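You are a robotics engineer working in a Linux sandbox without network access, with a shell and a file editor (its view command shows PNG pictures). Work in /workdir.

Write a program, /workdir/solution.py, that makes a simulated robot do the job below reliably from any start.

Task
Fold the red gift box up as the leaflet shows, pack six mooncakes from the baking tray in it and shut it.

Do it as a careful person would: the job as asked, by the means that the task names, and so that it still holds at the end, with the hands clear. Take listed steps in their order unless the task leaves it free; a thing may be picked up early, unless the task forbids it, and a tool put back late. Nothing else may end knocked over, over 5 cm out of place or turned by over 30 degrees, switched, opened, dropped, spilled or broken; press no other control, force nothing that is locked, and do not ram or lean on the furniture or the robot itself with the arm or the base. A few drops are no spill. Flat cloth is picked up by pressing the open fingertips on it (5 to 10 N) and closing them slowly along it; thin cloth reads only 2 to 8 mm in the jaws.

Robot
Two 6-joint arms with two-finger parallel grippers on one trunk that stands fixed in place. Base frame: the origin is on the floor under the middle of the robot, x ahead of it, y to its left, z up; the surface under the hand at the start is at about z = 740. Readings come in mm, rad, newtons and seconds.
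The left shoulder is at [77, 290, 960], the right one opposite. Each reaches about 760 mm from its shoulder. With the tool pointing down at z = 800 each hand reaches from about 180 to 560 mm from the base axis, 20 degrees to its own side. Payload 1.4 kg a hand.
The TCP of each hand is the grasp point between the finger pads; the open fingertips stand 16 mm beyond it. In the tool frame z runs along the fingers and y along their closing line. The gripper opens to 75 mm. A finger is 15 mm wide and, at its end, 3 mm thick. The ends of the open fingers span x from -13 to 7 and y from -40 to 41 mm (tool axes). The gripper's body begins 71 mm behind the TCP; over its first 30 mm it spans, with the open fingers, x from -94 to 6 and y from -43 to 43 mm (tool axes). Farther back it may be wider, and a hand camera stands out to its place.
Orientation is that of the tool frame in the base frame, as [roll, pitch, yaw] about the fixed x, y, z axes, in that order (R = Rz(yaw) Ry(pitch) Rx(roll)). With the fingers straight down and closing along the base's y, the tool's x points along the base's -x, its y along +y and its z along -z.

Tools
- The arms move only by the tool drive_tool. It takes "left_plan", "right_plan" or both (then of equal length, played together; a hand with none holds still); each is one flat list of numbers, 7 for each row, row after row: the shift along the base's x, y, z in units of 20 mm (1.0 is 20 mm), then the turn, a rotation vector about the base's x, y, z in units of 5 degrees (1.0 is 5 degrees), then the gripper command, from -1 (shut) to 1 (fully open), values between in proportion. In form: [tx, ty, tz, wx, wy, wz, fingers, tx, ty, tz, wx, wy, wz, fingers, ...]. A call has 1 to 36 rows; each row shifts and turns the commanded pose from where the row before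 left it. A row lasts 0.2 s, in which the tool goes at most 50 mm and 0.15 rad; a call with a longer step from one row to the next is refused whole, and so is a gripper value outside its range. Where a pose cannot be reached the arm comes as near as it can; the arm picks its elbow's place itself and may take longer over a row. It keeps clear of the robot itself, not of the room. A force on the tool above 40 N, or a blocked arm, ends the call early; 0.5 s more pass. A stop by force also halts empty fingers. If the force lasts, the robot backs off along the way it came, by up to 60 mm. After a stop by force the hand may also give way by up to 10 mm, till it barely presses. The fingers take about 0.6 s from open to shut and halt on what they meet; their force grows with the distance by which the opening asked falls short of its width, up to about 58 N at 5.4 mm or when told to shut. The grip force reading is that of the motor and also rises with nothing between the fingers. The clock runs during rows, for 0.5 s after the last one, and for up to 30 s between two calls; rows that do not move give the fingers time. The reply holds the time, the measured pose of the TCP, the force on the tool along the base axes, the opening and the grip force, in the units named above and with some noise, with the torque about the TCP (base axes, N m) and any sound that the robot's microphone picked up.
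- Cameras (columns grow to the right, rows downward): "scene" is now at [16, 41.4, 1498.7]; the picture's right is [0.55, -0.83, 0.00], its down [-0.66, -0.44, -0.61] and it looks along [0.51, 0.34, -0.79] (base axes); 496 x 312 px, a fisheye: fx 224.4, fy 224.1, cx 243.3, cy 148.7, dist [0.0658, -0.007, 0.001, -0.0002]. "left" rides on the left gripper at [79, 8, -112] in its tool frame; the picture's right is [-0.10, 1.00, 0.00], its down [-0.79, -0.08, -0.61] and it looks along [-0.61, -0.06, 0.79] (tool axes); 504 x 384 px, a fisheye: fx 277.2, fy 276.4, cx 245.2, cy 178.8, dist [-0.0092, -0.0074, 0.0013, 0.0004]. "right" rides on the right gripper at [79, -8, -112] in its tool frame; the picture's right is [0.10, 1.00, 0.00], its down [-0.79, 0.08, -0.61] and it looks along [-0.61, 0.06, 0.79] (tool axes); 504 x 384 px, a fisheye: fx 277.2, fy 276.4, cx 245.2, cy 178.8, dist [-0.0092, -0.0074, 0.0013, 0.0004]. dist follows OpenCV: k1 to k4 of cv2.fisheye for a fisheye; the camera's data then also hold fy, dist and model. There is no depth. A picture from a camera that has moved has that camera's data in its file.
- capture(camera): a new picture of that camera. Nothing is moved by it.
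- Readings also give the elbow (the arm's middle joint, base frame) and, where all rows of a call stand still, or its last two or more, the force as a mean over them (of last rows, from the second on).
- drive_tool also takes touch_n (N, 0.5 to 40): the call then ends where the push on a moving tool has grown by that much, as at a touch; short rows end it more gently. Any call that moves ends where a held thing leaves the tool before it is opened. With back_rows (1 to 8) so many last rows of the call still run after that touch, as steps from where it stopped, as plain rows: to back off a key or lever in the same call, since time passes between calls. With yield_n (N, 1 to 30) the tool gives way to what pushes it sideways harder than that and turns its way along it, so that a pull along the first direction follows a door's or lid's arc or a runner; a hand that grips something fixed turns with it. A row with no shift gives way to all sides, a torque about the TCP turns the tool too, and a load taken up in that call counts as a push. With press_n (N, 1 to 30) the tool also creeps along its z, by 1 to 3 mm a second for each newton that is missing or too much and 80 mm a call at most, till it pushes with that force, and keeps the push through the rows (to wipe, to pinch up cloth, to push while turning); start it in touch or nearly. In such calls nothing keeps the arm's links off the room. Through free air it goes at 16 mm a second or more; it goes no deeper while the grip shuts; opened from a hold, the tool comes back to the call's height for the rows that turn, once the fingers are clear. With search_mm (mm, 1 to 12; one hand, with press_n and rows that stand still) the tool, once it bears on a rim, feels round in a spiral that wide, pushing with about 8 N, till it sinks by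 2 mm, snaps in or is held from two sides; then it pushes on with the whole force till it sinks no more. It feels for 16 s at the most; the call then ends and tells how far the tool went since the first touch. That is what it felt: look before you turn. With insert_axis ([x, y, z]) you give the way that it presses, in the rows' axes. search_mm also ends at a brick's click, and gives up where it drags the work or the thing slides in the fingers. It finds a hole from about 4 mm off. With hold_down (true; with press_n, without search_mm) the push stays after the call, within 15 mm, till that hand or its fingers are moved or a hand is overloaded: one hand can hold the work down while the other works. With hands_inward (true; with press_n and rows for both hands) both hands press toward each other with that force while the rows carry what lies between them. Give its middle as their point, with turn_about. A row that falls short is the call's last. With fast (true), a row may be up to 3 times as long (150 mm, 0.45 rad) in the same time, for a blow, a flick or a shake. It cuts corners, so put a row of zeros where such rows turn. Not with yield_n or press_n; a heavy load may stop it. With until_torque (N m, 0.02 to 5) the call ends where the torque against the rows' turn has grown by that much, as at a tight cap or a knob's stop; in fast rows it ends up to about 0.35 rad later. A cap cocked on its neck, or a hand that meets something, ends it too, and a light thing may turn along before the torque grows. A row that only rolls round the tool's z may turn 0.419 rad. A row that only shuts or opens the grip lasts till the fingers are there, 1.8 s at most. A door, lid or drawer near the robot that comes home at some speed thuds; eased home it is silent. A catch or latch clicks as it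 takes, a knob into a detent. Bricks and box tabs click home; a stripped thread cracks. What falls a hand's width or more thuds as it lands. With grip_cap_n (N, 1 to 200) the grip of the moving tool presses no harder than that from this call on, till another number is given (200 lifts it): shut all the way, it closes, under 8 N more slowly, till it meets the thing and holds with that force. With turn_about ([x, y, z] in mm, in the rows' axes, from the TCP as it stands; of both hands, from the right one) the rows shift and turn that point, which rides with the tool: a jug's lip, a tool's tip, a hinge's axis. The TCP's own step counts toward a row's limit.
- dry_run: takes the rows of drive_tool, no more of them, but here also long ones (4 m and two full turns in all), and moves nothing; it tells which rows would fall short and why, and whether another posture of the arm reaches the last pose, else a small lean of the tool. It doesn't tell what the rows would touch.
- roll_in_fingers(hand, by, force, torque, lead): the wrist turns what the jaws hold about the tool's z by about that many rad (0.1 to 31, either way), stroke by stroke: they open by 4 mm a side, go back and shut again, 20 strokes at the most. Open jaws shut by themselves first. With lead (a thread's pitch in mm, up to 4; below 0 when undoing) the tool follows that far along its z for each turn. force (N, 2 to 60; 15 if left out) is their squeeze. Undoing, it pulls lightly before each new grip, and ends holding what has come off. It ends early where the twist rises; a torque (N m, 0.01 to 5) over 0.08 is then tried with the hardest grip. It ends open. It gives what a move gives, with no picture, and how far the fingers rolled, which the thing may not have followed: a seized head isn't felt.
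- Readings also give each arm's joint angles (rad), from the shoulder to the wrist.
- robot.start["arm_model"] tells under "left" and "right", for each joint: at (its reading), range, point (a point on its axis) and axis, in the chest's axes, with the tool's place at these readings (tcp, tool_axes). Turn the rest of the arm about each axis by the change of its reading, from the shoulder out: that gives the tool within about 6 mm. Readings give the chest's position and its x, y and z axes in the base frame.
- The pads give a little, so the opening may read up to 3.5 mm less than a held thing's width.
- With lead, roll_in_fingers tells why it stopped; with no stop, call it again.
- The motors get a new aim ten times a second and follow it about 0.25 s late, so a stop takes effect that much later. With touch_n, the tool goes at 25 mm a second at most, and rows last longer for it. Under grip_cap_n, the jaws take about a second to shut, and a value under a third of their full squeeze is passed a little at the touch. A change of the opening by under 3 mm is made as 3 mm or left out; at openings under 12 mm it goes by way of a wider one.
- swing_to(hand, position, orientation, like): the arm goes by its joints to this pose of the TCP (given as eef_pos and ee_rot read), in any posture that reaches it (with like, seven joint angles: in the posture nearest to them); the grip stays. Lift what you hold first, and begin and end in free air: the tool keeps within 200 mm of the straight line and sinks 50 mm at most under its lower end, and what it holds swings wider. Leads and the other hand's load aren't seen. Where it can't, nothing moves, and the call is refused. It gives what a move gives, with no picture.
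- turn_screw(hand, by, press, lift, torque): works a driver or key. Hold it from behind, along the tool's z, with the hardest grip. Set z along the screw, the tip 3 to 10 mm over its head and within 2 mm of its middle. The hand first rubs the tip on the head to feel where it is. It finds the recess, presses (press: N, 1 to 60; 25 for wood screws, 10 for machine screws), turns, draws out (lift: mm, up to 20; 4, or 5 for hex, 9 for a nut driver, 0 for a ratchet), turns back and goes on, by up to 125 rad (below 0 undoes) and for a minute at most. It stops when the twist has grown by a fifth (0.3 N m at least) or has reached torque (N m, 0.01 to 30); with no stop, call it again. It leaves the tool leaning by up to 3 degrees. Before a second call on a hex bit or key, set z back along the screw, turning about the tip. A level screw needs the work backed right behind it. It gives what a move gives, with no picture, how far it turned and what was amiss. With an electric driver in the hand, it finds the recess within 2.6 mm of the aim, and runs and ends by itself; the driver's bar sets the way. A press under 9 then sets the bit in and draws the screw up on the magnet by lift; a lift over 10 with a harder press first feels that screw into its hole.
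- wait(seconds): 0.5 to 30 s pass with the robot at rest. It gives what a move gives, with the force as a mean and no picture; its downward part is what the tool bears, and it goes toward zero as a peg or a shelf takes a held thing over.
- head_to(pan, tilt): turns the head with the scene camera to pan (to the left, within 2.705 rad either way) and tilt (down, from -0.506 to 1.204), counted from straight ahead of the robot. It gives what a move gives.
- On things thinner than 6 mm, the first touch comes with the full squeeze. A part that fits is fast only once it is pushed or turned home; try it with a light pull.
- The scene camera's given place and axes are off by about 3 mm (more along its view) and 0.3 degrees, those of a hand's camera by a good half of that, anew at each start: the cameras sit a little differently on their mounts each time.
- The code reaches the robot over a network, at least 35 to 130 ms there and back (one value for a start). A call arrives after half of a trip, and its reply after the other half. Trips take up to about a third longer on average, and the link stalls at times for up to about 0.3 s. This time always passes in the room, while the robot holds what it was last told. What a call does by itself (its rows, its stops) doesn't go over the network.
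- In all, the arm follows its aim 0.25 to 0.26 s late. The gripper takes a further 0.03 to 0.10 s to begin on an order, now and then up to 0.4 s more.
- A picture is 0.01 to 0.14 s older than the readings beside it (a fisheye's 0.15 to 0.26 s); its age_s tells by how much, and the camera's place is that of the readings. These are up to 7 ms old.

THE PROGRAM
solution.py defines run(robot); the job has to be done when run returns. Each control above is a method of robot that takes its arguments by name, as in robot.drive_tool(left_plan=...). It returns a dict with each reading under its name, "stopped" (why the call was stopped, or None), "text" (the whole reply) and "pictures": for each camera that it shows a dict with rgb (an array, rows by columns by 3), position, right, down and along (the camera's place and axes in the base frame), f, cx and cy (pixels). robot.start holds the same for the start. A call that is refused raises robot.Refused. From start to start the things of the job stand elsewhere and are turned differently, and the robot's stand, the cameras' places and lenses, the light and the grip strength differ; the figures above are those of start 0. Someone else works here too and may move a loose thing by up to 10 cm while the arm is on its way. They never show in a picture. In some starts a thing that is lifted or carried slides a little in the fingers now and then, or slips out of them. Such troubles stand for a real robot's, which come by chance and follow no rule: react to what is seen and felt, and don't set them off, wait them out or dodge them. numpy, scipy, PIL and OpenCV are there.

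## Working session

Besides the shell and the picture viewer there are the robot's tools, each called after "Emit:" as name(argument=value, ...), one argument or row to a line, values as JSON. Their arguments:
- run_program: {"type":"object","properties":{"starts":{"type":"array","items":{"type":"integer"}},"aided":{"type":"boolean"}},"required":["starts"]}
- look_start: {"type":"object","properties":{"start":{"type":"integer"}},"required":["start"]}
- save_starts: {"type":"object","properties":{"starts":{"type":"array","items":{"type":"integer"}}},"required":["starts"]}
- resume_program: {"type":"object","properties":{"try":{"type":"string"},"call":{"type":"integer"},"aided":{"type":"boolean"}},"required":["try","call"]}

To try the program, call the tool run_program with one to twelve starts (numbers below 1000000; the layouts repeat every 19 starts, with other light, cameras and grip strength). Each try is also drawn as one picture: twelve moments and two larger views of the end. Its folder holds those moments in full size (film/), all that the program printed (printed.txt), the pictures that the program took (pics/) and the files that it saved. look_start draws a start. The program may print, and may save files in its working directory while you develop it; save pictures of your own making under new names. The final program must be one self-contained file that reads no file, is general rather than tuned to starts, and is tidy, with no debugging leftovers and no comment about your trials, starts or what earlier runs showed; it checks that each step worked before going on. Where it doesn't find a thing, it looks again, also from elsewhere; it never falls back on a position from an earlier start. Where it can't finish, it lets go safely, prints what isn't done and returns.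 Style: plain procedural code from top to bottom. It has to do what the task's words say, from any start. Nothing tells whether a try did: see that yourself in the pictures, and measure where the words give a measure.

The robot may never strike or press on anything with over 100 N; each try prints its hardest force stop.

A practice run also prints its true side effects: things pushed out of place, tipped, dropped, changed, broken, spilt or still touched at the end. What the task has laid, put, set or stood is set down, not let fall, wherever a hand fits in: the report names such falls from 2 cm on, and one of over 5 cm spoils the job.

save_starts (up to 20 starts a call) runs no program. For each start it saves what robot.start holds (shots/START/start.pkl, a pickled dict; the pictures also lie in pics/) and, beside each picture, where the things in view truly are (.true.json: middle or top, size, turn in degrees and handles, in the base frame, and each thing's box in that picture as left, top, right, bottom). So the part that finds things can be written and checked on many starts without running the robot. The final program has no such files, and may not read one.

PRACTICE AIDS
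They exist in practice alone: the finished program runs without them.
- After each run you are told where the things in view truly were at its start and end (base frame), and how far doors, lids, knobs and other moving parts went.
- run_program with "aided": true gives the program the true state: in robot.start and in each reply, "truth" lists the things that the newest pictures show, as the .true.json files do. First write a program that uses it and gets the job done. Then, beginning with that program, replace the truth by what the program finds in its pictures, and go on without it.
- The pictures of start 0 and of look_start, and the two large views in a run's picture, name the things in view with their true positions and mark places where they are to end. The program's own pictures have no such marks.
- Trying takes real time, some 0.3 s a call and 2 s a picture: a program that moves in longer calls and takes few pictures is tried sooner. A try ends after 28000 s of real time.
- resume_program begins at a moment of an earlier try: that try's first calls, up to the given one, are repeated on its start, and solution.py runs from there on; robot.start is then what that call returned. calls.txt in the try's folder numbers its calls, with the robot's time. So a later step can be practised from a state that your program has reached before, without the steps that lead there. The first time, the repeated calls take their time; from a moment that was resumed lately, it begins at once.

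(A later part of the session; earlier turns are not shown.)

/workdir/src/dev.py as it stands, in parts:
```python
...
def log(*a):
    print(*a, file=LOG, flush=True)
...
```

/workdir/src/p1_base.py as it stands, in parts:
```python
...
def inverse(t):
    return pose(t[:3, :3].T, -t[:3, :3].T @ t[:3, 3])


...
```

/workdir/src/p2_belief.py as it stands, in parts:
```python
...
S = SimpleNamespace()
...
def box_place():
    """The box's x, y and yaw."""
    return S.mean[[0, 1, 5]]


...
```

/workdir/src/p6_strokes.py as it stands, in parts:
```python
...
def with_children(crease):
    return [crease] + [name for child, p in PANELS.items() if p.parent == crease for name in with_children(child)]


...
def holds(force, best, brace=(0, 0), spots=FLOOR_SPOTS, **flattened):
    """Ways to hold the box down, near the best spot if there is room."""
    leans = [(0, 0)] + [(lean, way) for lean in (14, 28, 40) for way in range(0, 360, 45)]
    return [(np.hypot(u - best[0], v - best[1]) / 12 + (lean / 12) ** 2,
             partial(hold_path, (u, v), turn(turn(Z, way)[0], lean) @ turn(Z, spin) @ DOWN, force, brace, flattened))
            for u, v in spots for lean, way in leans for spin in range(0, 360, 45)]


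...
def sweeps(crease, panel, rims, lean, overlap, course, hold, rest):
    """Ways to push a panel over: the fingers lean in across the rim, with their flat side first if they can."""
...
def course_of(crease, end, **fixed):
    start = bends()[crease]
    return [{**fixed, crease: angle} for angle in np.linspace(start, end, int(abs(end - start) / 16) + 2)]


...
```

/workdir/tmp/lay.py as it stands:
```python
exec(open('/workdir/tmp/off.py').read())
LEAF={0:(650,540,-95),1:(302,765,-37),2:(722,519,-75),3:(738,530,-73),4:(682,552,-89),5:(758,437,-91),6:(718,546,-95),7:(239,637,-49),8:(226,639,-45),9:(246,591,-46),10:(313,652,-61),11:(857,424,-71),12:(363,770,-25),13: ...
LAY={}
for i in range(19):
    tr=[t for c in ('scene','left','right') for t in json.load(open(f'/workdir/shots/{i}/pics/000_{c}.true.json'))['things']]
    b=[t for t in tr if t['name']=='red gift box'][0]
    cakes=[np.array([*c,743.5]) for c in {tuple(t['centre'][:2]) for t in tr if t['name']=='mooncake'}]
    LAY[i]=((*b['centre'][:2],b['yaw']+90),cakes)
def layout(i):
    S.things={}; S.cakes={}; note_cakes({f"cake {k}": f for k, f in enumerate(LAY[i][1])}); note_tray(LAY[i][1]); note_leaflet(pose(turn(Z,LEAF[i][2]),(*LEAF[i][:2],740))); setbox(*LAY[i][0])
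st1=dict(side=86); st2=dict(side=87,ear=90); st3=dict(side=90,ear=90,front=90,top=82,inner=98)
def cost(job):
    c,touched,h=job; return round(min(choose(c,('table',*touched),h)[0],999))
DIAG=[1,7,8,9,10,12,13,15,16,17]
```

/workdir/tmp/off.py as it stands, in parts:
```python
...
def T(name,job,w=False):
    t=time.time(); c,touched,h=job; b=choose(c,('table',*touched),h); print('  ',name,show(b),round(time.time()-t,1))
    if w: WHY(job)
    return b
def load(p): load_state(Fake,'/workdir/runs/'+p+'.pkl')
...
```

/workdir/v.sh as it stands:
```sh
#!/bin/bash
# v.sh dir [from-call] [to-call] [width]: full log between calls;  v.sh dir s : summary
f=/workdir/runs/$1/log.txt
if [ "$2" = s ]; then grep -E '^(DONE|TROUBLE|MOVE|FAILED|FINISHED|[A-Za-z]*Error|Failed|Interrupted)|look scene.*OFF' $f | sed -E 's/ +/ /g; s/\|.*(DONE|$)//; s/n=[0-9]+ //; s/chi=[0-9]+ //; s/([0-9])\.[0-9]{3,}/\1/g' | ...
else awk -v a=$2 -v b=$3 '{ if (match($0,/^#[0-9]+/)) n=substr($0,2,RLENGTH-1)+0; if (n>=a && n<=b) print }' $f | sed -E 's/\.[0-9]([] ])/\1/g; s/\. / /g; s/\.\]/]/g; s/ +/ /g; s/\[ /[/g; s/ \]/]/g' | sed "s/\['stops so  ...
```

```bash
cd /workdir; ./v.sh 080_start13 256 327 150 | grep -v '^ alt' | sed -E 's/ gap [0-9]+ [0-9]+//; s/t=[0-9]+ //' | head -90
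```

```text
#256 l tip [4 61 100] e [0 -0 -0] [] F [0 -1 2] | box=[410 186 742 36 0] rbe=91 
#257 look left n=169 ok=0.90 chi=5 mis=177 box [404 185 35] err [-5 -0 -0] OFF ls=89/81 | rbe=91
#259 l tip [4 61 5] e [0 -0 1] [] F [0 -0 18] | box=[410 186 741 36 0] rbe=91 
#260 r tip [-125 -134 91] e [-1 -2 -1] [] F [-3 -0 -0] | box=[410 186 741 36 0] 
#261 look right n=205 ok=0.95 chi=2 mis=249 box [405 183 35] err [-4 -2 -0] OFF ls=89/81 rfe=2/-12 | 
#263 r tip [-127 -132 28] e [-3 -24 14] [2] F [-7 -7 13] | box=[410 186 741 36 0] rfe=-7 rs=59 
#264 r tip [-127 -134 27] e [-4 -42 12] [18] F [-9 -12 14] | box=[410 186 741 36 0] rfe=-6 rs=56 
#265 r tip [-126 -134 25] e [1 -44 20] [18] F [-7 -15 20] | box=[410 187 741 36 0] rfe=-6 rs=54 
#266 r tip [-126 -134 25] e [5 -45 20] [18] F [-8 -13 19] | box=[410 187 741 36 0] rfe=-6 rs=54 
#267 r tip [-123 -135 29] e [3 -59 23] [34] F [-6 -13 17] | box=[410 187 741 36 0] rfe=-6 rs=56 
#268 r tip [-122 -135 30] e [2 -62 24] [34] F [-13 -14 18] | box=[410 187 741 36 0] rfe=-6 rs=56 
#269 r tip [-122 -135 30] e [2 -62 24] [34] F [-12 -14 18] | box=[410 187 741 36 0] rfe=-6 rs=56 
#270 r tip [-122 -136 33] e [-6 -75 26] [50] F [-13 -12 16] | box=[410 188 741 36 0] rfe=-6 rs=55 
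#271 r tip [-122 -137 32] e [-12 -83 26] [50] F [-12 -14 17] | box=[410 188 741 36 0] rfe=-6 rs=54 
#272 r tip [-122 -137 33] e [-12 -83 26] [50] F [-12 -14 16] | box=[410 188 741 36 0] rfe=-6 rs=54 
#273 r tip [-123 -138 32] e [-23 -92 25] [65] F [-14 -14 18] | box=[410 188 741 36 0] rfe=-5 rs=52 
#274 r tip [-122 -138 32] e [-23 -92 25] [65] F [-12 -14 17] | box=[410 188 741 36 0] rfe=-5 rs=52 
#275 r tip [-122 -138 32] e [-23 -92 25] [65] F [-12 -15 16] | box=[410 188 741 36 0] rfe=-5 rs=52 
#276 r tip [-119 -138 24] e [-31 -97 17] [81] F [-12 -12 13] | box=[410 191 741 37 0] rfe=-2 rs=32 
#277 r tip [-76 -37 18] e [12 3 11] [81] F [-3 -1 1] | box=[410 193 741 37 0] rfe=-7 rs=59 
#278 r tip [-75 -43 17] e [10 6 10] [81] F [-1 0 0] | box=[410 193 741 37 0] rfe=-7 rs=59 
#279 r tip [-67 -55 12] e [5 -2 5] [97] F [0 0 -1] | box=[410 193 741 37 0] rfe=-7 rs=59 
#280 r tip [-58 -51 12] e [1 0 3] [113] F [-4 -1 1] | box=[410 193 741 37 0] rfe=-7 rs=59 
#281 r tip [-48 -56 13] e [-0 2 2] [128] F [-6 -2 0] | box=[410 193 741 37 0] rfe=-7 rs=59 
#282 r tip [-37 -71 14] e [0 -3 2] [144] F [-5 -0 1] | box=[410 193 741 37 0] rs=59 rfe=-7 
#283 r tip [-30 -80 14] e [-1 -2 2] [160] F [-0 0 0] | box=[410 193 741 37 0] rs=59 rfe=-7 rbe=91 
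#284 r tip [-29 -79 14] e [-1 -2 1] [160] F [-4 -0 0] | box=[410 193 741 37 0] rs=59 rfe=-7 rbe=91 
wait box=[410 193 741 37 0] rs=59 rfe=-7 rbe=91
#286 r tip [-96 -50 81] e [-3 -2 -5] [91] F [-2 -1 -0] | box=[410 193 741 37 0] rfe=-7 
#287 l tip [5 65 100] e [0 1 -0] [] F [-1 -0 -1] | box=[410 193 742 37 0] rfe=-7 rs=59 
#289 r tip [-380 -346 244] e [-1 3 0] [] F [1 0 -1] | box=[410 193 742 37 0] rbe=91 rs=59 
#290 l tip [27 256 245] e [-0 -0 0] [] F [-2 0 -2] | box=[410 193 742 37 0] 
#291 look scene n=300 ok=0.93 chi=10 mis=252 box [403 193 35] err [-6 0 -1] OFF ls=88/81 | 
#288 look right n=122 ok=0.70 chi=6 mis=446 box [404 193 35] err [-5 0 -1] OFF ls=88/81 | rfe=-7 rs=59
===== folding the right front ear
 place [405 180 35] 3 inf
 place [400 170 5] 7 12.0
 place [360 150 15] 11 14.0
 place [385 220 35] 12 7.0
MOVE [404 193 35] [385 220 35] inf 0.0
PLAN 0 shift l (0, 122) z[-0 -0 -1]x[-1 0 0]
#292 l tip [-1 107 111] e [-1 2 -0] [] F [1 -0 1] | box=[410 193 742 37 0] rbe=91 
#293 look left n=144 ok=0.85 chi=2 mis=3675 box [404 193 35] err [-6 0 -1] OFF ls=88/81 | rbe=91
#295 l tip [-0 103 20] e [-0 1 -1] [] F [1 -0 2] | box=[410 193 742 37 0] 
#296 l tip [-1 102 19] e [-1 0 -2] [] F [-0 1 2] | box=[408 194 741 36 0] ls=88 
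#297 l tip [0 134 100] e [-0 -2 -1] [] F [-1 0 -1] | box=[391 216 742 35 0] ls=88 rbe=91 
#299 l tip [21 215 246] e [-1 0 1] [] F [-0 0 -2] | box=[391 216 742 35 0] ls=88 
#300 look scene n=304 ok=1.00 chi=3 mis=257 box [385 215 34] err [-5 -0 -0] | ls=88
#298 look left n=125 ok=0.74 chi=2 mis=4442 box [385 216 34] err [-5 0 -0] OFF ls=92/88 | rbe=91
PLAN 0 sweep r (-123, -143) z[0 0 -0]x[-0 0 -0] hold ((0, 66),) z[0 0 -1]x[-0 0 0]
#301 l tip [-0 68 99] e [-0 2 -0] [] F [0 -0 1] | box=[391 216 742 35 0] rbe=91 rs=61 
#302 look left n=180 ok=0.97 chi=3 mis=7 box [385 215 34] err [-5 -0 -0] | rbe=91 rs=61
#304 l tip [-1 66 4] e [-1 0 1] [] F [1 -0 17] | box=[391 216 741 36 0] rbe=91 
#305 r tip [-111 -146 82] e [-1 -1 -0] [] F [-3 -1 0] | box=[391 216 741 36 0] rfe=-8 rs=61 
#306 look right n=118 ok=0.85 chi=3 mis=88 box [385 218 35] err [-5 2 -0] | rfe=-8 rs=61
#308 r tip [-124 -116 5] e [-3 4 0] [-10] F [-2 2 2] | box=[391 216 741 36 0] rfe=-5 rs=64 
#309 r tip [-127 -107 9] e [-4 0 -2] [5] F [2 -0 -2] | box=[391 216 741 36 0] rfe=4 
#310 r tip [-121 -95 18] e [-2 1 -1] [21] F [0 -1 -0] | box=[391 216 741 36 0] rfe=22 rs=65 
#311 r tip [-114 -85 25] e [-1 -0 -0] [36] F [-0 -1 -2] | box=[391 216 741 36 0] rfe=37 rs=67 
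#312 r tip [-106 -76 28] e [-0 0 -1] [52] F [-1 -1 -2] | box=[391 216 741 36 0] rfe=52 rs=69 
#313 r tip [-96 -70 33] e [0 -0 -1] [67] F [0 -1 -1] | box=[391 216 741 36 0] rfe=69 rs=70 
#314 r tip [-83 -66 39] e [0 -1 2] [83] F [-1 0 -0] | box=[391 216 741 36 0] rfe=86 rs=70 
#315 r tip [-69 -64 37] e [1 -1 2] [98] F [-3 -2 -0] | box=[391 216 741 36 0] rfe=104 rs=70 
#316 r tip [-59 -63 34] e [-2 1 1] [114] F [-7 -2 -0] | box=[391 216 741 36 0] rfe=115 rs=72 
#317 r tip [-46 -74 32] e [-0 -3 0] [129] F [-4 0 1] | box=[391 216 741 36 0] rfe=137 rs=69 
#318 r tip [-36 -81 27] e [-1 -5 0] [145] F [-7 -2 1] | box=[391 216 741 36 0] rfe=153 rs=69 rbe=91 
#319 r tip [-30 -89 21] e [-4 -3 -0] [160] F [-5 -0 0] | box=[391 216 741 36 0] rfe=164 rs=65 rbe=91 
#320 r tip [-29 -88 21] e [-4 -2 -0] [160] F [-9 -2 1] | box=[391 216 741 36 0] rfe=163 rs=65 rbe=91 
wait box=[391 216 741 36 0] rfe=163 rs=65 rbe=91
#322 r tip [-93 -65 102] e [-1 -1 -4] [91] F [-2 -0 -2] | box=[391 216 741 36 0] rfe=95 rs=64 
#323 l tip [-0 62 98] e [0 -1 -1] [] F [-0 1 -0] | box=[391 216 742 36 0] rfe=95 rs=64 
#325 r tip [-382 -386 243] e [-0 2 0] [] F [1 -1 1] | box=[391 216 742 36 0] rfe=95 rbe=91 
#326 l tip [23 218 245] e [-0 0 0] [] F [-1 0 -1] | box=[391 216 742 36 0] 
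#327 look scene n=313 ok=0.99 chi=1 mis=257 box [385 215 34] err [-5 -0 -1] | 
#324 look right n=119 ok=0.92 chi=9 mis=83 box [385 215 34] err [-5 -0 -1] | rfe=95 rs=64
DONE folding the right front ear in call 327 t 681 | lbe=88 ls=88 rs=87 rfe=-12 lfe=90 rbe=-12
DONE STAGE fold_ears call 327 t 681 | lbe=88 ls=88 rs=87 rfe=-12 lfe=90 rbe=-12
===== starting the front wall
PLAN 0 tilt l (-10, -118) z[0 -0 -1]x[-1 0 -0]
```

```bash
cd /workdir; cat > tmp/wl.py <<'E'
import sys, pickle, glob, numpy as np, cv2
sys.path.insert(0,'/workdir')
def raw(d,n):
    f=glob.glob(f'/workdir/runs/{d}/w{n:03d}_*.pkl')[0]
    v,h,m,c,png=pickle.load(open(f,'rb')); return v,h,m,c,cv2.imdecode(png,1)
if __name__=='__main__':
    ims=[]
    for a in sys.argv[2:]:
        d,n=a.split(':'); v,h,m,c,rgb=raw(d,int(n)); im=rgb[:,:,::-1]
        if v['name']=='scene': im=cv2.resize(im[40:232,120:372],None,fx=2,fy=2,interpolation=cv2.INTER_CUBIC)
        ims.append(cv2.resize(im,(504,384)))
    while len(ims)%2: ims.append(0*ims[0])
    cv2.imwrite(sys.argv[1],np.vstack([np.hstack(ims[i:i+2]) for i in range(0,len(ims),2)]))
E
python3 tmp/wl.py tmp/a.png 080_start13:288 080_start13:324 080_start13:327 080_start13:261; grep -h -o "heard[^|]*" runs/0[67]*/log.txt | sort | uniq -c | sort -rn | head; grep -h -i -o ".\{60\}click.\{60\}" runs/0[5-7]*/log.txt runs/0[5-7]*/printed.txt | tail -5
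```

```text
      1 heard: click, click']
      1 heard: click, click', 'heard=click, click']
```

View /workdir/tmp/a.png

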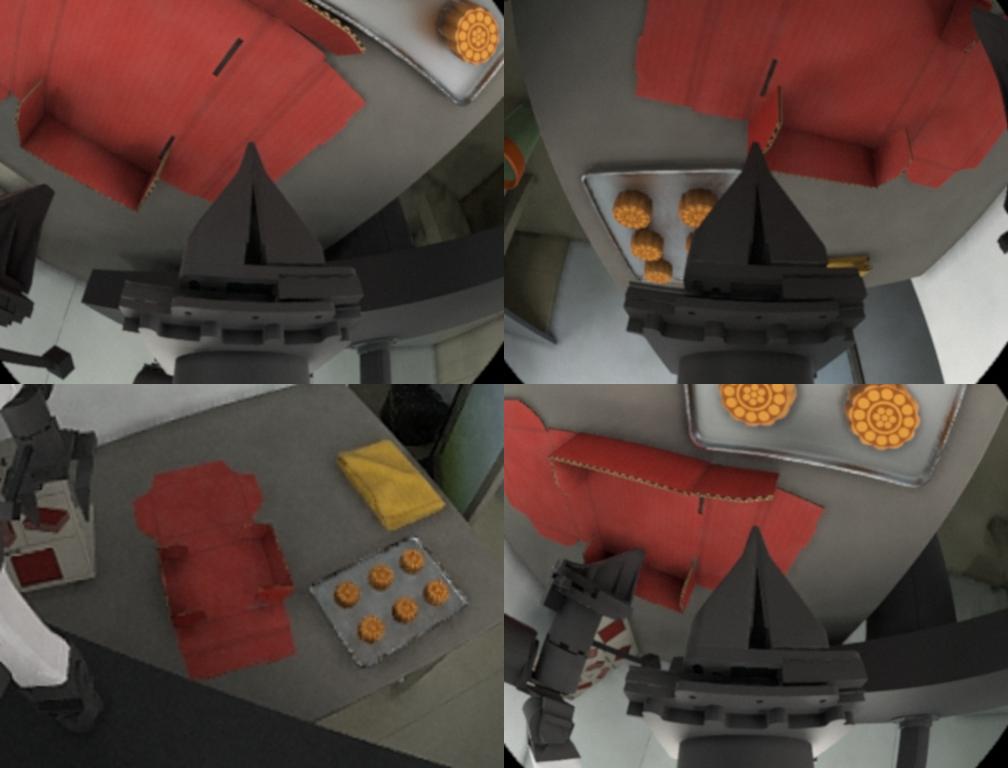

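```bash
cd /workdir; cat > tmp/tan.py <<'E'
import sys; sys.path.insert(0,'/workdir/tmp')
from wl import *
from scipy.ndimage import gaussian_filter
ims=[]
for a in sys.argv[2:]:
    d,n=a.split(':'); v,h,m,c,rgb=raw(d,int(n))
    s=gaussian_filter(rgb.astype(np.float32),(0.8,0.8,0)); r,g,b=np.moveaxis(s,2,0)
    red=(r-g>0.38*r)&(r-g>12)&(g-b<0.5*(r-g))
    mr=np.median(s[red],0); print(a,mr)
    # grey of the table
    t=(g/(r+6)-mr[1]/(mr[0]+6))-(b/(r+6)-mr[2]/(mr[0]+6))
    im=np.clip(128+t*900,0,255).astype(np.uint8); im=cv2.cvtColor(im,cv2.COLOR_GRAY2BGR)
    if v['name']=='scene': im=cv2.resize(im[40:232,120:372],None,fx=2,fy=2,interpolation=cv2.INTER_CUBIC)
    ims.append(cv2.resize(im,(504,384)))
while len(ims)%2: ims.append(0*ims[0])
cv2.imwrite(sys.argv[1],np.vstack([np.hstack(ims[i:i+2]) for i in range(0,len(ims),2)]))
E
ls runs/080_start3/w*pkl | tr '\n' ' ' | sed 's#runs/080_start3/##g' | cut -c1-900; python3 tmp/tan.py tmp/a.png 080_start13:288 080_start13:324 080_start13:327 080_start1:303
```

```text
w003_scene.pkl w004_scene.pkl w005_left.pkl w007_left.pkl w009_left.pkl w012_right.pkl w014_right.pkl w016_scene.pkl w018_left.pkl w022_right.pkl w029_right.pkl w032_scene.pkl w034_right.pkl w038_left.pkl w045_left.pkl w048_scene.pkl w050_right.pkl w054_left.pkl w076_left.pkl w079_scene.pkl w081_left.pkl w085_right.pkl w105_right.pkl w108_scene.pkl w110_left.pkl w114_right.pkl w132_right.pkl w135_scene.pkl w137_right.pkl w141_left.pkl w165_scene.pkl w167_left.pkl w171_right.pkl w193_right.pkl w196_scene.pkl w198_right.pkl w202_left.pkl w241_left.pkl w244_scene.pkl w246_left.pkl w250_right.pkl w269_right.pkl w272_scene.pkl w274_left.pkl w279_left.pkl w281_scene.pkl w283_left.pkl w290_left.pkl w292_scene.pkl w294_left.pkl w295_scene.pkl w301_right.pkl w302_scene.pkl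 w328_right.pkl w331_scene.pkl w333_left.pkl w340_left.pkl w342_scene.pkl w344_left.pkl w345_scene.pkl w351_right.pkl w352_sce
080_start13:288 [151.45726   59.909275  53.2845  ]
080_start13:324 [119.49976   45.585567  40.272552]
080_start13:327 [99.57042 38.77966 34.01667]
080_start1:303 [125.36199   47.24983   41.247215]
```

View /workdir/tmp/a.png

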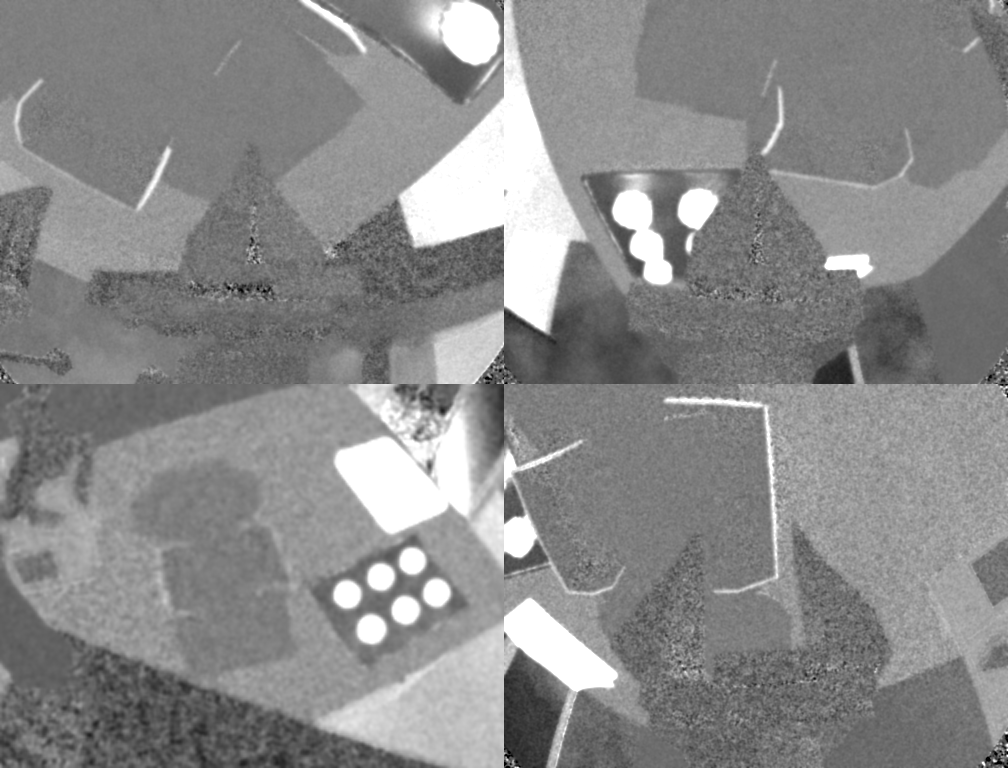

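```bash
cd /workdir; grep -E 'look|alt|leaflet|MOVE|TROUBLE|=====' runs/080_start7/log.txt | head -34 | sed -E 's/\.[0-9]([] ])/\1/g; s/ +/ /g' | cut -c1-140; python3 - <<'E'
import cv2,numpy as np
a=[cv2.imread(f'/workdir/runs/080_start7/{n}.jpg') for n in ('v004_scene','v016_scene')if cv2.imread(f'/workdir/runs/080_start7/{n}.jpg') is not None]
cv2.imwrite('/workdir/tmp/a.png',np.hstack([i[60:500,150:750] for i in a]))
E
```

```text
#4 look scene n=187 ok=0.99 chi=1 mis=296 box [277 142 54] err [-1 10 0] | 
#5 look left n=144 ok=0.99 chi=5 mis=5258 box [276. 140 54] err [-3. 8 0] | 
leaflet 37 [240. 644.] -47
#7 look left n=141 ok=0.65 chi=24 mis=7432 box [267 135 54] err [-11 3 0] | 
#8 look scene n=62 ok=1.00 chi=0 mis=235 box [268. 135 54] err [-11. 3 0] | 
#10 look left n=117 ok=0.93 chi=2 mis=1749 box [268 135 54] err [-10 3 0] | 
#13 look right n=103 ok=0.45 chi=10 mis=9831 box [268 135 54] err [-10 3 0] | 
#14 look scene n=93 ok=1.00 chi=0 mis=297 box [268 135 54] err [-10 3 0] | 
#16 look right n=133 ok=0.94 chi=6 mis=2642 box [269 136 54] err [-9 4 0] | 
#18 look scene n=184 ok=0.99 chi=0 mis=295 box [270. 136 54] err [-9. 4 0] | 
===== lifting the left side
MOVE [270. 136 54] [350 230 35] inf 46.839875703852634
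#20 look left n=135 ok=0.65 chi=2 mis=2920 box [269 136 54] err [-9 4 0] | 
#21 look scene n=53 ok=1.00 chi=0 mis=411 box [269 136 54] err [-9 4 0] | 
#26 look scene n=215 ok=0.99 chi=4 mis=298 box [331 208 53] err [-8 6 0] | 
#24 look left n=134 ok=0.97 chi=1 mis=0 box [331 208 53] err [-8 6 0] | 
#28 look left n=123 ok=0.99 chi=2 mis=2794 box [331 209. 53] err [-8 7. 0] | 
#32 look right n=147 ok=0.99 chi=5 mis=0 box [330 212 53] err [-9 10 0] | 
#42 look scene n=211 ok=1.00 chi=7 mis=291 box [329 208. 52] err [-8 7. 0] | ls=12
#39 look right n=162 ok=0.99 chi=3 mis=924 box [329 208 52] err [-8 7 0] | 
===== lifting the right side
MOVE [329 208 52] [390 250 35] inf 49.95873256337588
#44 look left n=52 ok=1.00 chi=2 mis=1873 box [329 208 52] err [-8 7 0] | 
#49 look scene n=209 ok=1.00 chi=1 mis=280 box [330 198 34] err [-7 7 0] | 
#47 look left n=52 ok=0.98 chi=1 mis=1 box [330 198 34] err [-7 7 0] | 
MOVE [330 198 34] [390 250 35] inf 3.50930397527905
#51 look left n=83 ok=0.96 chi=1 mis=2446 box [330 198 34] err [-7 7 0] | 
#56 look scene n=246 ok=1.00 chi=1 mis=288 box [395 250 36] err [-8 8 0] | 
#54 look left n=82 ok=1.00 chi=3 mis=160 box [395 250 36] err [-8 8 0] | 
#58 look right n=149 ok=0.99 chi=1 mis=16 box [395 250 36] err [-8 8 0] | 
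#62 look left n=145 ok=0.99 chi=1 mis=8107 box [395 249 36] err [-8 7 0] | 
#72 look scene n=247 ok=1.00 chi=6 mis=282 box [396 250 36] err [-7 8 0] | ls=16
#69 look left n=149 ok=0.99 chi=2 mis=9237 box [395 250 36] err [-8 8 0] | rs=12
===== folding the left side[ WARN:0@0.018] global loadsave.cpp:275 findDecoder imread_('/workdir/runs/080_start7/v016_scene.jpg'): can't open/read file: check file path/integrity
```

View /workdir/tmp/a.png

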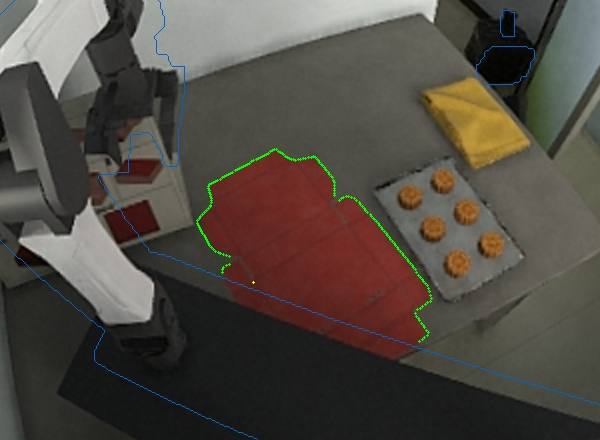

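```bash
cd /workdir; sed -n '/^===== folding the left side/,$p' runs/080_start7/log.txt | sed -E 's/\.[0-9]([] ])/\1/g; s/ +/ /g' | cut -c1-120 | head -24;  grep -B14 -m1 '^MOVE' runs/080_start7/log.txt | grep place | head; cat tmp/off.py tmp/lay.py | head -60; ls runs/080_start7/state*
```

```text
===== folding the left side
 place [390 250 35] 11 inf
 place [330 210 35] 13 inf
 place [370 230 45] 16 inf
 place [350 250 25] 17 inf
 place [330 190 45] 21 inf
 place [330 250 15] 23 inf
 place [390 250 25] 25 inf
 place [390 250 45] 26 inf
 place [330 230 35] 30 inf
 place [370 250 15] 31 inf
 place [350 210 45] 34 inf
 place [330 230 25] 37 inf
 place [430 250 15] 38 inf
 place [370 250 35] 43 inf
 place [330 230 15] 44 inf
 place [330 210 45] 45 inf
TROUBLE no pose of the hands fits
#73 look scene n=245 ok=1.00 chi=0 mis=284 box [396 250 36] err [-7 8 0] | 
===== lifting the left side
PLAN 0 lift r (-45, -151) z[ 0 0 -0]x[-0 0 -0] hold ((0, 126),) z[ 0. 0. -1.]x[-1. 0. 0.]
#74 t=221 l tip [ 0 125 99] e [ 0 -0 -0] [] F [0 0 2. ] gap 0 45 | box=[404 242 742 36 0] 
#75 look left n=100 ok=0.99 chi=2 mis=7503 box [396 250 36] err [-7 8 0] | 
#77 t=225 l tip [ 1 126 2] e [ 1 0 -0] [] F [ 1 2 22] gap 0 45 | box=[404 243 750 36 5] ls=5 
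   place [330 230  25] 30 inf
   place [370 230  45] 33 inf
   place [330 250  15] 36 inf
   place [390 250  45] 40 inf
   place [390 250  25] 41 inf
   place [350 210  45] 44 inf
   place [330 210  30] 47 inf
   place [370 250  15] 48 inf
   place [430 250  15] 49 inf
   place [330 230  15] 52 inf
import sys, os, time, pickle
os.chdir('/workdir/tmp')
exec(open('/workdir/solution.py').read())
class Fake:
    start = pickle.load(open('/workdir/shots/3/start.pkl','rb'))
begin(Fake)
def setbox(x,y,yaw,**a):
    S.mean[[0,1,5]]=x,y,yaw; S.mean[BENDS]=0
    for k,v in a.items():
        for i,c in enumerate(CREASES):
            if c==k or c.endswith(' '+k): S.mean[BENDS.start+i]=v
from collections import Counter
def why(hand, path, touched):
    arm=S.arm[hand]; q=joints_for(arm,np.array([p.tool for p in path]))
    low = np.maximum(arm.range[:, 0], (-180, -180, 25, -180, 10, -180)); high = np.minimum(arm.range[:, 1], (180, 180, 180, 180, 170, 180))
    m=np.stack([q-low,high-q])
    if m.min()<5:
        i=np.unravel_index(m.argmin(),m.shape); return f"J{i[2]+1}{'-+'[i[0]]}", m.min()-5
    names=["table",*PANELS,*S.things]; worst=(99,)
    for k,p in enumerate(path):
        c=arm_spheres(hand,p.tool[None],p.width)
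        blocks=[block(pose(place=(0, 0, TABLE - 500)), (4000, 4000, 1000)), *box_blocks(p.angles), *S.things.values()]
        g=distances(c,blocks)[0]; near=[n in touched for n in names]; g[:FINGER_ENDS,near]=np.inf; g[:50,near]+=8
        i=np.unravel_index(g.argmin(),g.shape); part='tip' if i[0]<34 else 'fing' if i[0]<50 else 'body' if i[0]<71 else 'cam' if i[0]<74 else 'link'
        worst=min(worst,(g.min(),f'{names[i[1]]}/{part}@{k}'))
        a=aim_for(hand,q[k],0,p.push); ca=arm_spheres(hand,a[None],p.width)
        worst=min(worst,(distances(c,BODY)[:,:-3].min()-5,f'plate@{k}'),(distances(ca,BODY)[:,:-3].min()-8,f'plateaim@{k}'),(room_from_robot(c)-4.9,'self'),(room_from_robot(ca)-7.9,'selfaim'))
        if slack(arm,joints_for(arm,a))<1.5: return 'aimslack',0
    return ('ok ' if worst[0]>=2 else '')+worst[1], worst[0]
def WHY(job):
    S.blocks={}
    for h in HANDS:
        c=Counter(); best={}
        for cost,st in job[0]:
            r,v=why(h,st(),('table',*job[1])); c[r]+=1; best[r]=max(best.get(r,-999),v)
        print('     ',h,*[f"{k}:{n},{round(float(np.min(best[k])))}" for k,n in sorted(c.items(),key=lambda e:-best[e[0]])[:5]])
def T(name,job,w=False):
    t=time.time(); c,touched,h=job; b=choose(c,('table',*touched),h); print('  ',name,show(b),round(time.time()-t,1))
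    if w: WHY(job)
    return b
def load(p): load_state(Fake,'/workdir/runs/'+p+'.pkl')
def why_steered(stroke,touched):
    stages=stroke(repeat(ROTATIONS))
    for hand in HANDS:
        arm=S.arm[hand]; out=[]
        for point in stages:
            spare = slack(arm, joints_for(arm, point.tool)); own = point.cost + (1 + ROTATIONS[:, 2, 2]) * 25
            index = np.flatnonzero((spare > 7) & (own < 30))
            if len(index)==0: out.append(f'0/{(spare>7).sum()}'); continue
            centres = arm_spheres(hand, point.tool[index], point.gap)
            room = np.minimum(room_from_things(centres, point.angles, touched), room_from_robot(centres) - 12)
            out.append(f'{(room>3).sum()}/{len(index)}')
        print('    ',hand,' '.join(out))
def why_hold(job, n=6):
    c,touched,hs=job; S.blocks={}; out=[]
    for hand in HANDS:
        held=[(hc,h,review(other(hand),h(),HELD)) for hc,h in hs]; held=[x for x in held if x[2]]
        for cost,st in c:
            w=review(hand,st(),('table',*touched))
            if not w: continue
runs/080_start7/state_18.pkl
runs/080_start7/state_42.pkl
runs/080_start7/state_72.pkl
```

```bash
cd /workdir; sed -n '60,200p' tmp/off.py | head -30; cat > tmp/t1.py <<'E'
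exec(open('/workdir/tmp/off.py').read())
load('080_start7/state_72')
print(box_place(), {k:np.round(inverse(v[0])[:2,3]) for k,v in S.things.items()})
s=1; crease='left side'
def job():
    rims = [(abs(u) / 20, (u, s * 151.2), -s * Y, -s * Y) for u in (0, -45, 45)]
    return sweeps(crease, crease, rims, 30, 14, course_of(crease, 155), 10, 88), with_children(crease), holds(20, (0, -66 * s), (0, 2 * s))
for p in [(396,250,36),(330,210,35),(370,230,45),(390,190,35)]:
    S.mean[[0,1,5]]=p; T(str(p),job(),True)
E
OMP_NUM_THREADS=1 python3 tmp/t1.py
```

```text
            if not w: continue
            best=max(((min(apart(a,b[-1:]).min() for a,b in zip(w.spheres,r.spheres)),i) for i,(hc,h,r) in enumerate(held)),default=None)
            if best: out.append((round(best[0]),round(min(room_from_things(held[best[1]][2].spheres[0][-1:],p.angles,HELD).min() for p in w.path)),show((cost,hand,st,held[best[1]][1]))))
    for o in sorted(out,reverse=True)[:n]: print('    ',*o)
import json, glob
class Shot:
    def __init__(s, st): s.start = st
    def capture(s, camera): return s.start
def start_view(i, cam='scene'):
    st = pickle.load(open(f'/workdir/shots/{i}/start.pkl','rb')); begin(Shot(st))
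    return take_picture(cam), json.load(open(f'/workdir/shots/{i}/pics/000_{cam}.true.json'))['things']
[395.9 250.3  36.5] {'leaflet': array([226., 631.]), "leaflet's foot": array([240., 644.]), 'cake 0': array([ 450., -125.]), 'cake 1': array([390., -72.]), 'cake 2': array([503., -65.]), 'cake 3': array([496.,  48.]), 'cake 4': array([557.,  -4.]), 'cake 5': array([444., -12.]), 'tray': array([473., -38.])}
   (396, 250, 36) NONE 2.1
      left J3+:9,0 J6+:42,-6 J4+:2,-7 leaflet/link@3:1,-10 leaflet/body@3:6,-14
      right J3-:85,-65 J4+:41,-202
   (330, 210, 35) NONE 2.5
      left J3+:19,-2 J6+:40,-6 plateaim@3:11,-8 leaflet/link@3:9,-24 plateaim@1:3,-25
      right J3-:109,-50 J4+:17,-225
   (370, 230, 45) NONE 2.5
      left J3+:18,-3 plateaim@3:14,-11 J6+:29,-13 leaflet/link@4:3,-16 plateaim@1:3,-20
      right J3-:109,-28 J4+:17,-210
   (390, 190, 35)   24 sweep l (0, 151) z[ 0.2 -0.5 -0.8]x[-0.6 -0.7  0.3] hold ((0, -66),) z[ 0.2  0.  -1. ]x[0. 1. 0.] 2.7
      left ok plateaim@3:2,7 plateaim@3:10,1 leaflet/body@3:6,0 J3+:12,0 plateaim@1:4,-6
      right J3-:110,-37 J4+:16,-242
```

```bash
cd /workdir; (./v.sh 080_start3 84 103 130; echo; ./v.sh 080_start1 107 128 130;echo; ./v.sh 080_start13 65 80 130) | grep -v '^ alt' | sed -E 's/ gap [0-9]+ [0-9]+//; s/t=[0-9]+ //; s/box=\[[^]]*\]//'; grep -h 'PLAN.*sweep' runs/080_start{3,1,13}/log.txt | grep '151' | cut -c1-80
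```

```text
#84 r tip [2 -160 81] e [2 -1 0] [] F [-2 -0 0] |  rs=12 
#85 look right n=95 ok=0.94 chi=1 mis=1010 box [357 165 7] err [-0 -2 -0] OFF lfe=-1/-14 lbe=1/-14 | rs=12
#87 r tip [2 -149 5] e [2 -2 4] [13] F [-5 -8 2] |  rs=13 
#88 r tip [2 -149 8] e [2 -6 -1] [29] F [1 -6 -2] |  rs=15 
#89 r tip [2 -148 9] e [4 -6 1] [29] F [6 -4 -1] |  rs=18 
#90 r tip [3 -145 17] e [6 -12 -0] [44] F [-0 -8 -1] |  rs=28 
#91 r tip [3 -145 17] e [8 -13 1] [44] F [5 -10 2] |  rs=28 
#92 r tip [3 -145 16] e [10 -14 1] [44] F [4 -9 2] |  rs=27 
#93 r tip [1 -98 47] e [9 20 25] [60] F [-3 -4 -0] |  rs=97 
#94 r tip [-1 -75 52] e [7 33 26] [76] F [-3 -1 1] |  rs=45 
#95 r tip [-5 -84 42] e [1 25 15] [76] F [0 1 0] |  rs=45 
#96 r tip [-3 -87 33] e [0 13 5] [92] F [-3 -1 1] |  rs=45 
#97 r tip [0 -86 31] e [1 6 2] [108] F [-2 -1 1] |  rs=45 
#98 r tip [-2 -81 25] e [-0 3 -1] [123] F [-5 -2 0] |  rs=45 
#99 r tip [-3 -76 19] e [-2 0 -4] [139] F [-2 -1 0] |  rs=45 
#100 r tip [-0 -70 11] e [-2 -1 -7] [155] F [-4 -4 1] |  rs=45 
#101 r tip [2 -67 17] e [0 -0 -2] [155] F [0 -0 -1] |  rs=45 
wait  rs=45
#103 r tip [-2 -115 103] e [-2 2 -3] [88] F [-1 1 -2] |  rs=45 

#107 l tip [-1 65 3] e [-1 -0 0] [] F [0 2 24] |  rs=12 
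#108 r tip [-1 -162 82] e [-5 -2 -0] [] F [-5 0 -0] |  rs=12 
#109 look right n=109 ok=0.98 chi=1 mis=245 box [377 246 32] err [0 3 0] | rs=12
#111 r tip [3 -151 5] e [-0 -2 1] [11] F [-2 -4 0] |  rs=12 
#112 r tip [3 -150 8] e [-2 -6 0] [27] F [2 -4 -0] |  rs=16 
#113 r tip [3 -150 10] e [-4 -8 4] [27] F [1 -5 1] |  rs=18 
#114 r tip [2 -150 10] e [-6 -18 -4] [43] F [-11 -6 1] |  rs=20 
#115 r tip [4 -147 16] e [-7 -15 1] [43] F [-2 -7 0] |  rs=26 
#116 r tip [7 -144 21] e [-5 -13 8] [43] F [-3 -9 1] |  rs=32 
#117 r tip [9 -141 24] e [-3 -23 4] [59] F [-6 -11 1] |  rs=37 
#118 r tip [10 -141 24] e [-0 -23 4] [59] F [-1 -10 2] |  rs=38 
#119 r tip [11 -140 25] e [3 -22 4] [59] F [6 -9 2] |  rs=37 
#120 r tip [-3 -63 49] e [-2 43 23] [75] F [-5 -0 1] |  rs=74 
#121 r tip [-9 -62 42] e [-10 39 14] [91] F [-2 0 0] |  rs=56 
#122 r tip [-2 -77 34] e [-9 27 5] [91] F [2 0 -0] |  rs=56 
#123 r tip [0 -81 28] e [-7 13 -1] [107] F [-9 -1 1] |  rs=56 
#124 r tip [2 -83 25] e [-5 3 -3] [123] F [-0 0 -1] |  rs=56 
#125 r tip [2 -73 22] e [-3 4 -4] [139] F [-2 -0 1] |  rs=56 
#126 r tip [1 -70 14] e [-3 1 -4] [155] F [0 0 2] |  rs=56 
#127 r tip [-6 -72 5] e [-10 -1 -14] [155] F [6 1 -0] |  rs=56 
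#128 r tip [-3 -67 7] e [-11 -0 -14] [155] F [-6 -2 1] |  rs=56 
wait  rs=56

#65 look left n=151 ok=0.99 chi=2 mis=31 box [382 216 40] err [-3 0 -0] | rs=12
#67 l tip [45 150 2] e [-1 1 0] [14] F [0 5 2] |  ls=16 rs=12 
#68 l tip [48 145 11] e [0 1 1] [30] F [1 6 -3] |  ls=26 rs=12 
#69 l tip [50 140 18] e [3 5 -0] [46] F [3 6 -3] |  ls=37 rs=12 
#70 l tip [50 140 18] e [4 5 -0] [46] F [2 6 0] |  ls=37 rs=12 
#71 l tip [51 138 19] e [7 4 0] [46] F [2 6 -0] |  ls=38 rs=12 
#72 l tip [51 118 34] e [12 -5 8] [61] F [3 4 -2] |  ls=68 rs=12 
#73 l tip [46 111 37] e [11 -3 6] [77] F [4 4 -2] |  ls=79 rs=12 
#74 l tip [38 104 34] e [3 -0 1] [92] F [1 5 -0] |  ls=90 rs=12 
#75 l tip [38 105 34] e [-0 -0 0] [92] F [-0 2 -0] |  ls=87 rs=12 
#76 l tip [38 105 35] e [-4 -0 -1] [92] F [0 2 0] |  ls=87 rs=12 
#77 l tip [43 98 32] e [-3 3 -4] [108] F [-1 5 2] |  ls=97 rs=12 
#78 l tip [44 88 30] e [-3 4 -6] [124] F [-2 5 3] |  ls=114 rs=12 
#79 l tip [43 78 24] e [-5 5 -7] [139] F [-1 4 3] |  ls=134 rs=12 
#80 l tip [43 74 20] e [-6 10 -3] [155] F [-2 11 14] |  ls=142 lbe=-12 rs=12 
PLAN    0 sweep l (0, 151) z[ 0.  -0.5 -0.9]x[-1. -0.  0.] hold ((0, -66),) z[ 0
PLAN    0 sweep r (0, -151) z[ 0.   0.5 -0.9]x[-1. -0.  0.] hold ((0, 66),) z[ 0
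PLAN    0 sweep r (0, -151) z[-0.   0.5 -0.9]x[-1. -0.  0.] hold ((0, 66),) z[ 0
PLAN    0 sweep l (45, 151) z[-0.2 -0.5 -0.8]x[-1.   0.1  0.2] hold ((-42, -66),
PLAN    0 sweep r (0, -151) z[ 0.4  0.5 -0.8]x[-0.9  0.2 -0.4] hold ((0, 66),) z
PLAN    0 sweep r (0, -151) z[ 0.4  0.5 -0.8]x[-0.9  0.2 -0.4] hold ((0, 66),) z
PLAN    0 sweep l (45, 151) z[ 0.2 -0.5 -0.8]x[-0.6 -0.7  0.3] hold ((-42, -66),
PLAN    0 sweep r (0, -151) z[ 0.4  0.5 -0.8]x[-0.9  0.2 -0.4] hold ((0, 66),) z
PLAN    0 sweep r (-45, -151) z[ 0.4  0.5 -0.8]x[-0.9  0.2 -0.4] hold ((0, 66),)
```

```bash
cd /workdir; cat > tmp/errs.py <<'E'
import re,sys,numpy as np
for d in sys.argv[1:]:
    cur='';worst=(0,0);out=[]
    def flush():
        if cur: out.append(f"{cur}:{worst[0]:.0f}@{worst[1]}")
    for l in open(f'/workdir/runs/{d}/log.txt'):
        if l.startswith('====='): what=''.join(w[0] for w in l.split()[3:])
        if l.startswith('PLAN'): flush(); cur=l.split()[2][:5]+'-'+what; worst=(0,0)
        m=re.match(r'#(\d+) t=\d+ \w tip \[.*?\] e \[(.*?)\]',l)
        if m:
            e=np.linalg.norm([float(x) for x in m[2].split()]); worst=max(worst,(e,int(m[1])))
    flush(); print(d,' '.join(out))
E
python3 tmp/errs.py 080_start1 080_start13 080_start3 080_start7 | cut -c1-700
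```

```text
Traceback (most recent call last):
  File "/workdir/tmp/errs.py", line 8, in <module>
    if l.startswith('PLAN'): flush(); cur=l.split()[2][:5]+'-'+what; worst=(0,0)
                                                               ^^^^
NameError: name 'what' is not defined
```

```bash
cd /workdir; sed -i "s/cur='';worst/what='';cur='';worst/" tmp/errs.py; python3 tmp/errs.py 080_start1 080_start13 080_start3 080_start7 | cut -c1-640
```

```text
080_start1 shove-:12@20 drag-:3@24 lift-ls:41@39 lift-rs:11@51 lift-rs:11@65 sweep-ls:25@85 sweep-rs:49@120 sweep-rs:24@140 sweep-lbe:10@189 sweep-rbe:12@219 shift-lfe:7@232 sweep-lfe:12@258 sweep-rfe:13@284 tilt-fw:5@290 lock-fw:25@328 tilt-bw:5@353 twist-lw:6@363 shift-lw:4@378 sweep-lw:15@394 shift-rw:5@412 twist-rw:8@422 sweep-rw:45@442 shift-bw:4@463 twist-bw:30@472 twist-bw:28@493
080_start13 drag-:2@20 lift-ls:6@36 lift-rs:9@52 sweep-ls:16@72 sweep-rs:62@106 sweep-rs:18@138 sweep-lbe:7@162 sweep-rbe:40@197 shift-lfe:4@218 sweep-lfe:10@239 sweep-rfe:103@276 shift-rfe:3@296 sweep-rfe:6@308 tilt-fw:4@332 lock-fw:43@368
080_start3 lift-ls:6@25 lift-rs:9@41 sweep-ls:20@61 sweep-rs:43@94 sweep-rs:13@123 sweep-lbe:59@159 sweep-rbe:23@185 sweep-lfe:96@229 sweep-rfe:16@264 shift-fw:14@278 tilt-fw:15@287 lock-fw:57@324 tilt-fw:16@337 lock-fw:56@374 tilt-fw:19@382 lock-fw:57@425 tilt-fw:17@440 lock-fw:32@476 tilt-fw:17@484 lock-fw:64@526
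080_start7 drag-ls:3@25 lift-ls:12@35 shove-rs:3@43 drag-rs:4@53 lift-rs:10@65 lift-ls:13@83 lift-ls:12@101 lift-ls:12@119 lift-ls:12@137
```

```bash
cd /workdir; f() { ./v.sh $1 $2 $3 ${4:-140} | grep -v '^ alt' | sed -E 's/ gap ([0-9]+) [0-9]+/ g\1/; s/t=[0-9]+ //'; echo; }; f 080_start1 36 42; f 080_start1 49 56 260;  f 080_start1 432 446; grep -A1 '===== folding the right wing' runs/080_start1/log.txt | tail -1
```

```text
#36 look right n=153 ok=1.00 chi=1 mis=205 box [374 247 37] err [3 2 0] | 
#38 r tip [4 -140 8] e [-0 0 1] [] F [3 0 6] g33 | box=[371 245 742 37 0] 
#39 r tip [-11 -91 126] e [-15 -15 -34] [40] F [6 -5 4] g34 | box=[360 259 799 37 34] ls=34 rs=6 front=2 back=10 
wait box=[361 255 793 36 30] ls=30 rs=6 fronback=8
#41 r tip [2 -144 105] e [-2 0 -4] [10] F [0 -0 -1] g33 | box=[368 244 748 36 4] ls=4 
#42 l tip [0 108 100] e [1 0 -2] [] F [1 0 -1] g0 | box=[369 244 742 36 0] ls=9 

#50 r tip [-36 -120 3] e 0 F [0 -0 -0] g0 stopped in row 10 (right hand): the force on the tool passed its limit at 40 N (the readings are from after the stop); the commanded pose is now the measured one | box=[368 244 742 36 0] 
TROUBLE a stroke was cut short
#51 r tip [-51 -128 62] e [-5 1 -9] [] F [-0 0 -1] g0 | box=[368 244 742 36 0] 
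#52 r tip [-394 -413 240] e [-0 -1 -2] [] F [1 1 -1] g74 | box=[368 244 742 36 0] 
#53 look scene n=235 ok=1.00 chi=0 mis=34 box [370 245 36] err [2 1 0] | 
===== lifting the right side
PLAN 0 lift l (45, 151) z[-0 -0 -1]x[-1 0 0] hold ((-35, -126),) z[0 0 -1]x[-0 1 0]
#54 r tip [-35 -119 101] e [-0 0 0] [] F [-10 -1 -1] g0 | box=[368 244 742 36 0] 
#55 look right n=153 ok=0.97 chi=2 mis=86 box [370 245 36] err [2 1 0] | 

#432 r tip [207 -134 96] e [3 -2 2] [] F [3 1 0] g0 | box=[292 258 758 2 13] lid=0 back=12 rw=54 
#434 r tip [205 -117 14] e [-0 4 -0] [0, 56] F [1 0 -2] g0 | box=[292 258 758 2 13] rw=59 lid=0 back=12 
#435 r tip [202 -106 22] e [1 6 0] [0, 71] F [3 1 -2] g0 | box=[292 258 758 2 13] rw=81 lid=0 back=12 
#436 r tip [200 -105 21] e [0 -0 -4] [0, 87] F [0 -4 -0] g0 | box=[292 258 758 2 13] rw=84 lid=0 back=12 
#437 r tip [200 -103 21] e [-0 -6 -7] [0, 102] F [-3 -7 0] g0 | box=[292 258 758 2 13] rw=90 lid=0 back=12 
#438 r tip [198 -99 23] e [-3 -4 -7] [0, 102] F [3 -3 0] g0 | box=[292 258 758 2 13] lid=0 rw=98 back=12 
#439 r tip [197 -93 19] e [-6 -6 -12] [0, 118] F [3 -2 1] g0 | box=[292 258 758 2 13] rw=116 lid=0 back=12 
#440 r tip [196 -90 17] e [-8 -7 -15] [0, 118] F [-8 -11 3] g0 | box=[292 258 758 2 13] rw=122 lid=0 back=12 
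#441 r tip [197 -90 17] e [-11 -8 -15] [0, 118] F [-4 -8 1] g0 | box=[292 258 758 2 13] rw=124 lid=0 back=12 
#442 r tip [187 -90 -5] e [-22 -16 -34] [0, 134] F [0 -4 4] g0 | box=[292 258 758 2 13] rw=151 lid=0 back=12 
#443 r tip [192 -84 -3] e [-17 -11 -32] [0, 134] F [3 1 2] g0 | box=[292 258 758 2 13] rw=163 lid=0 back=12 
#444 r tip [200 -77 7] e [-10 -5 -21] [0, 134] F [5 1 2] g0 | box=[292 258 758 2 13] rw=166 lid=0 back=12 
#445 r tip [202 -76 11] e [-7 -9 -12] [0, 149] F [3 -1 5] g0 | box=[292 258 758 2 13] rw=169 lid=0 back=12 
#446 r tip [198 -78 6] e [-9 -16 -7] [0, 165] F [-5 -7 9] g0 | box=[292 258 758 2 13] rw=171 lid=0 back=12 

PLAN    0 sweep r (200, -138) z[ 0.2  0.5 -0.9]x[-0.5  0.8  0.3] hold ((185, 10),) z[ 0.2 -0.2 -1. ]x[-1.  -0.  -0.2]
```

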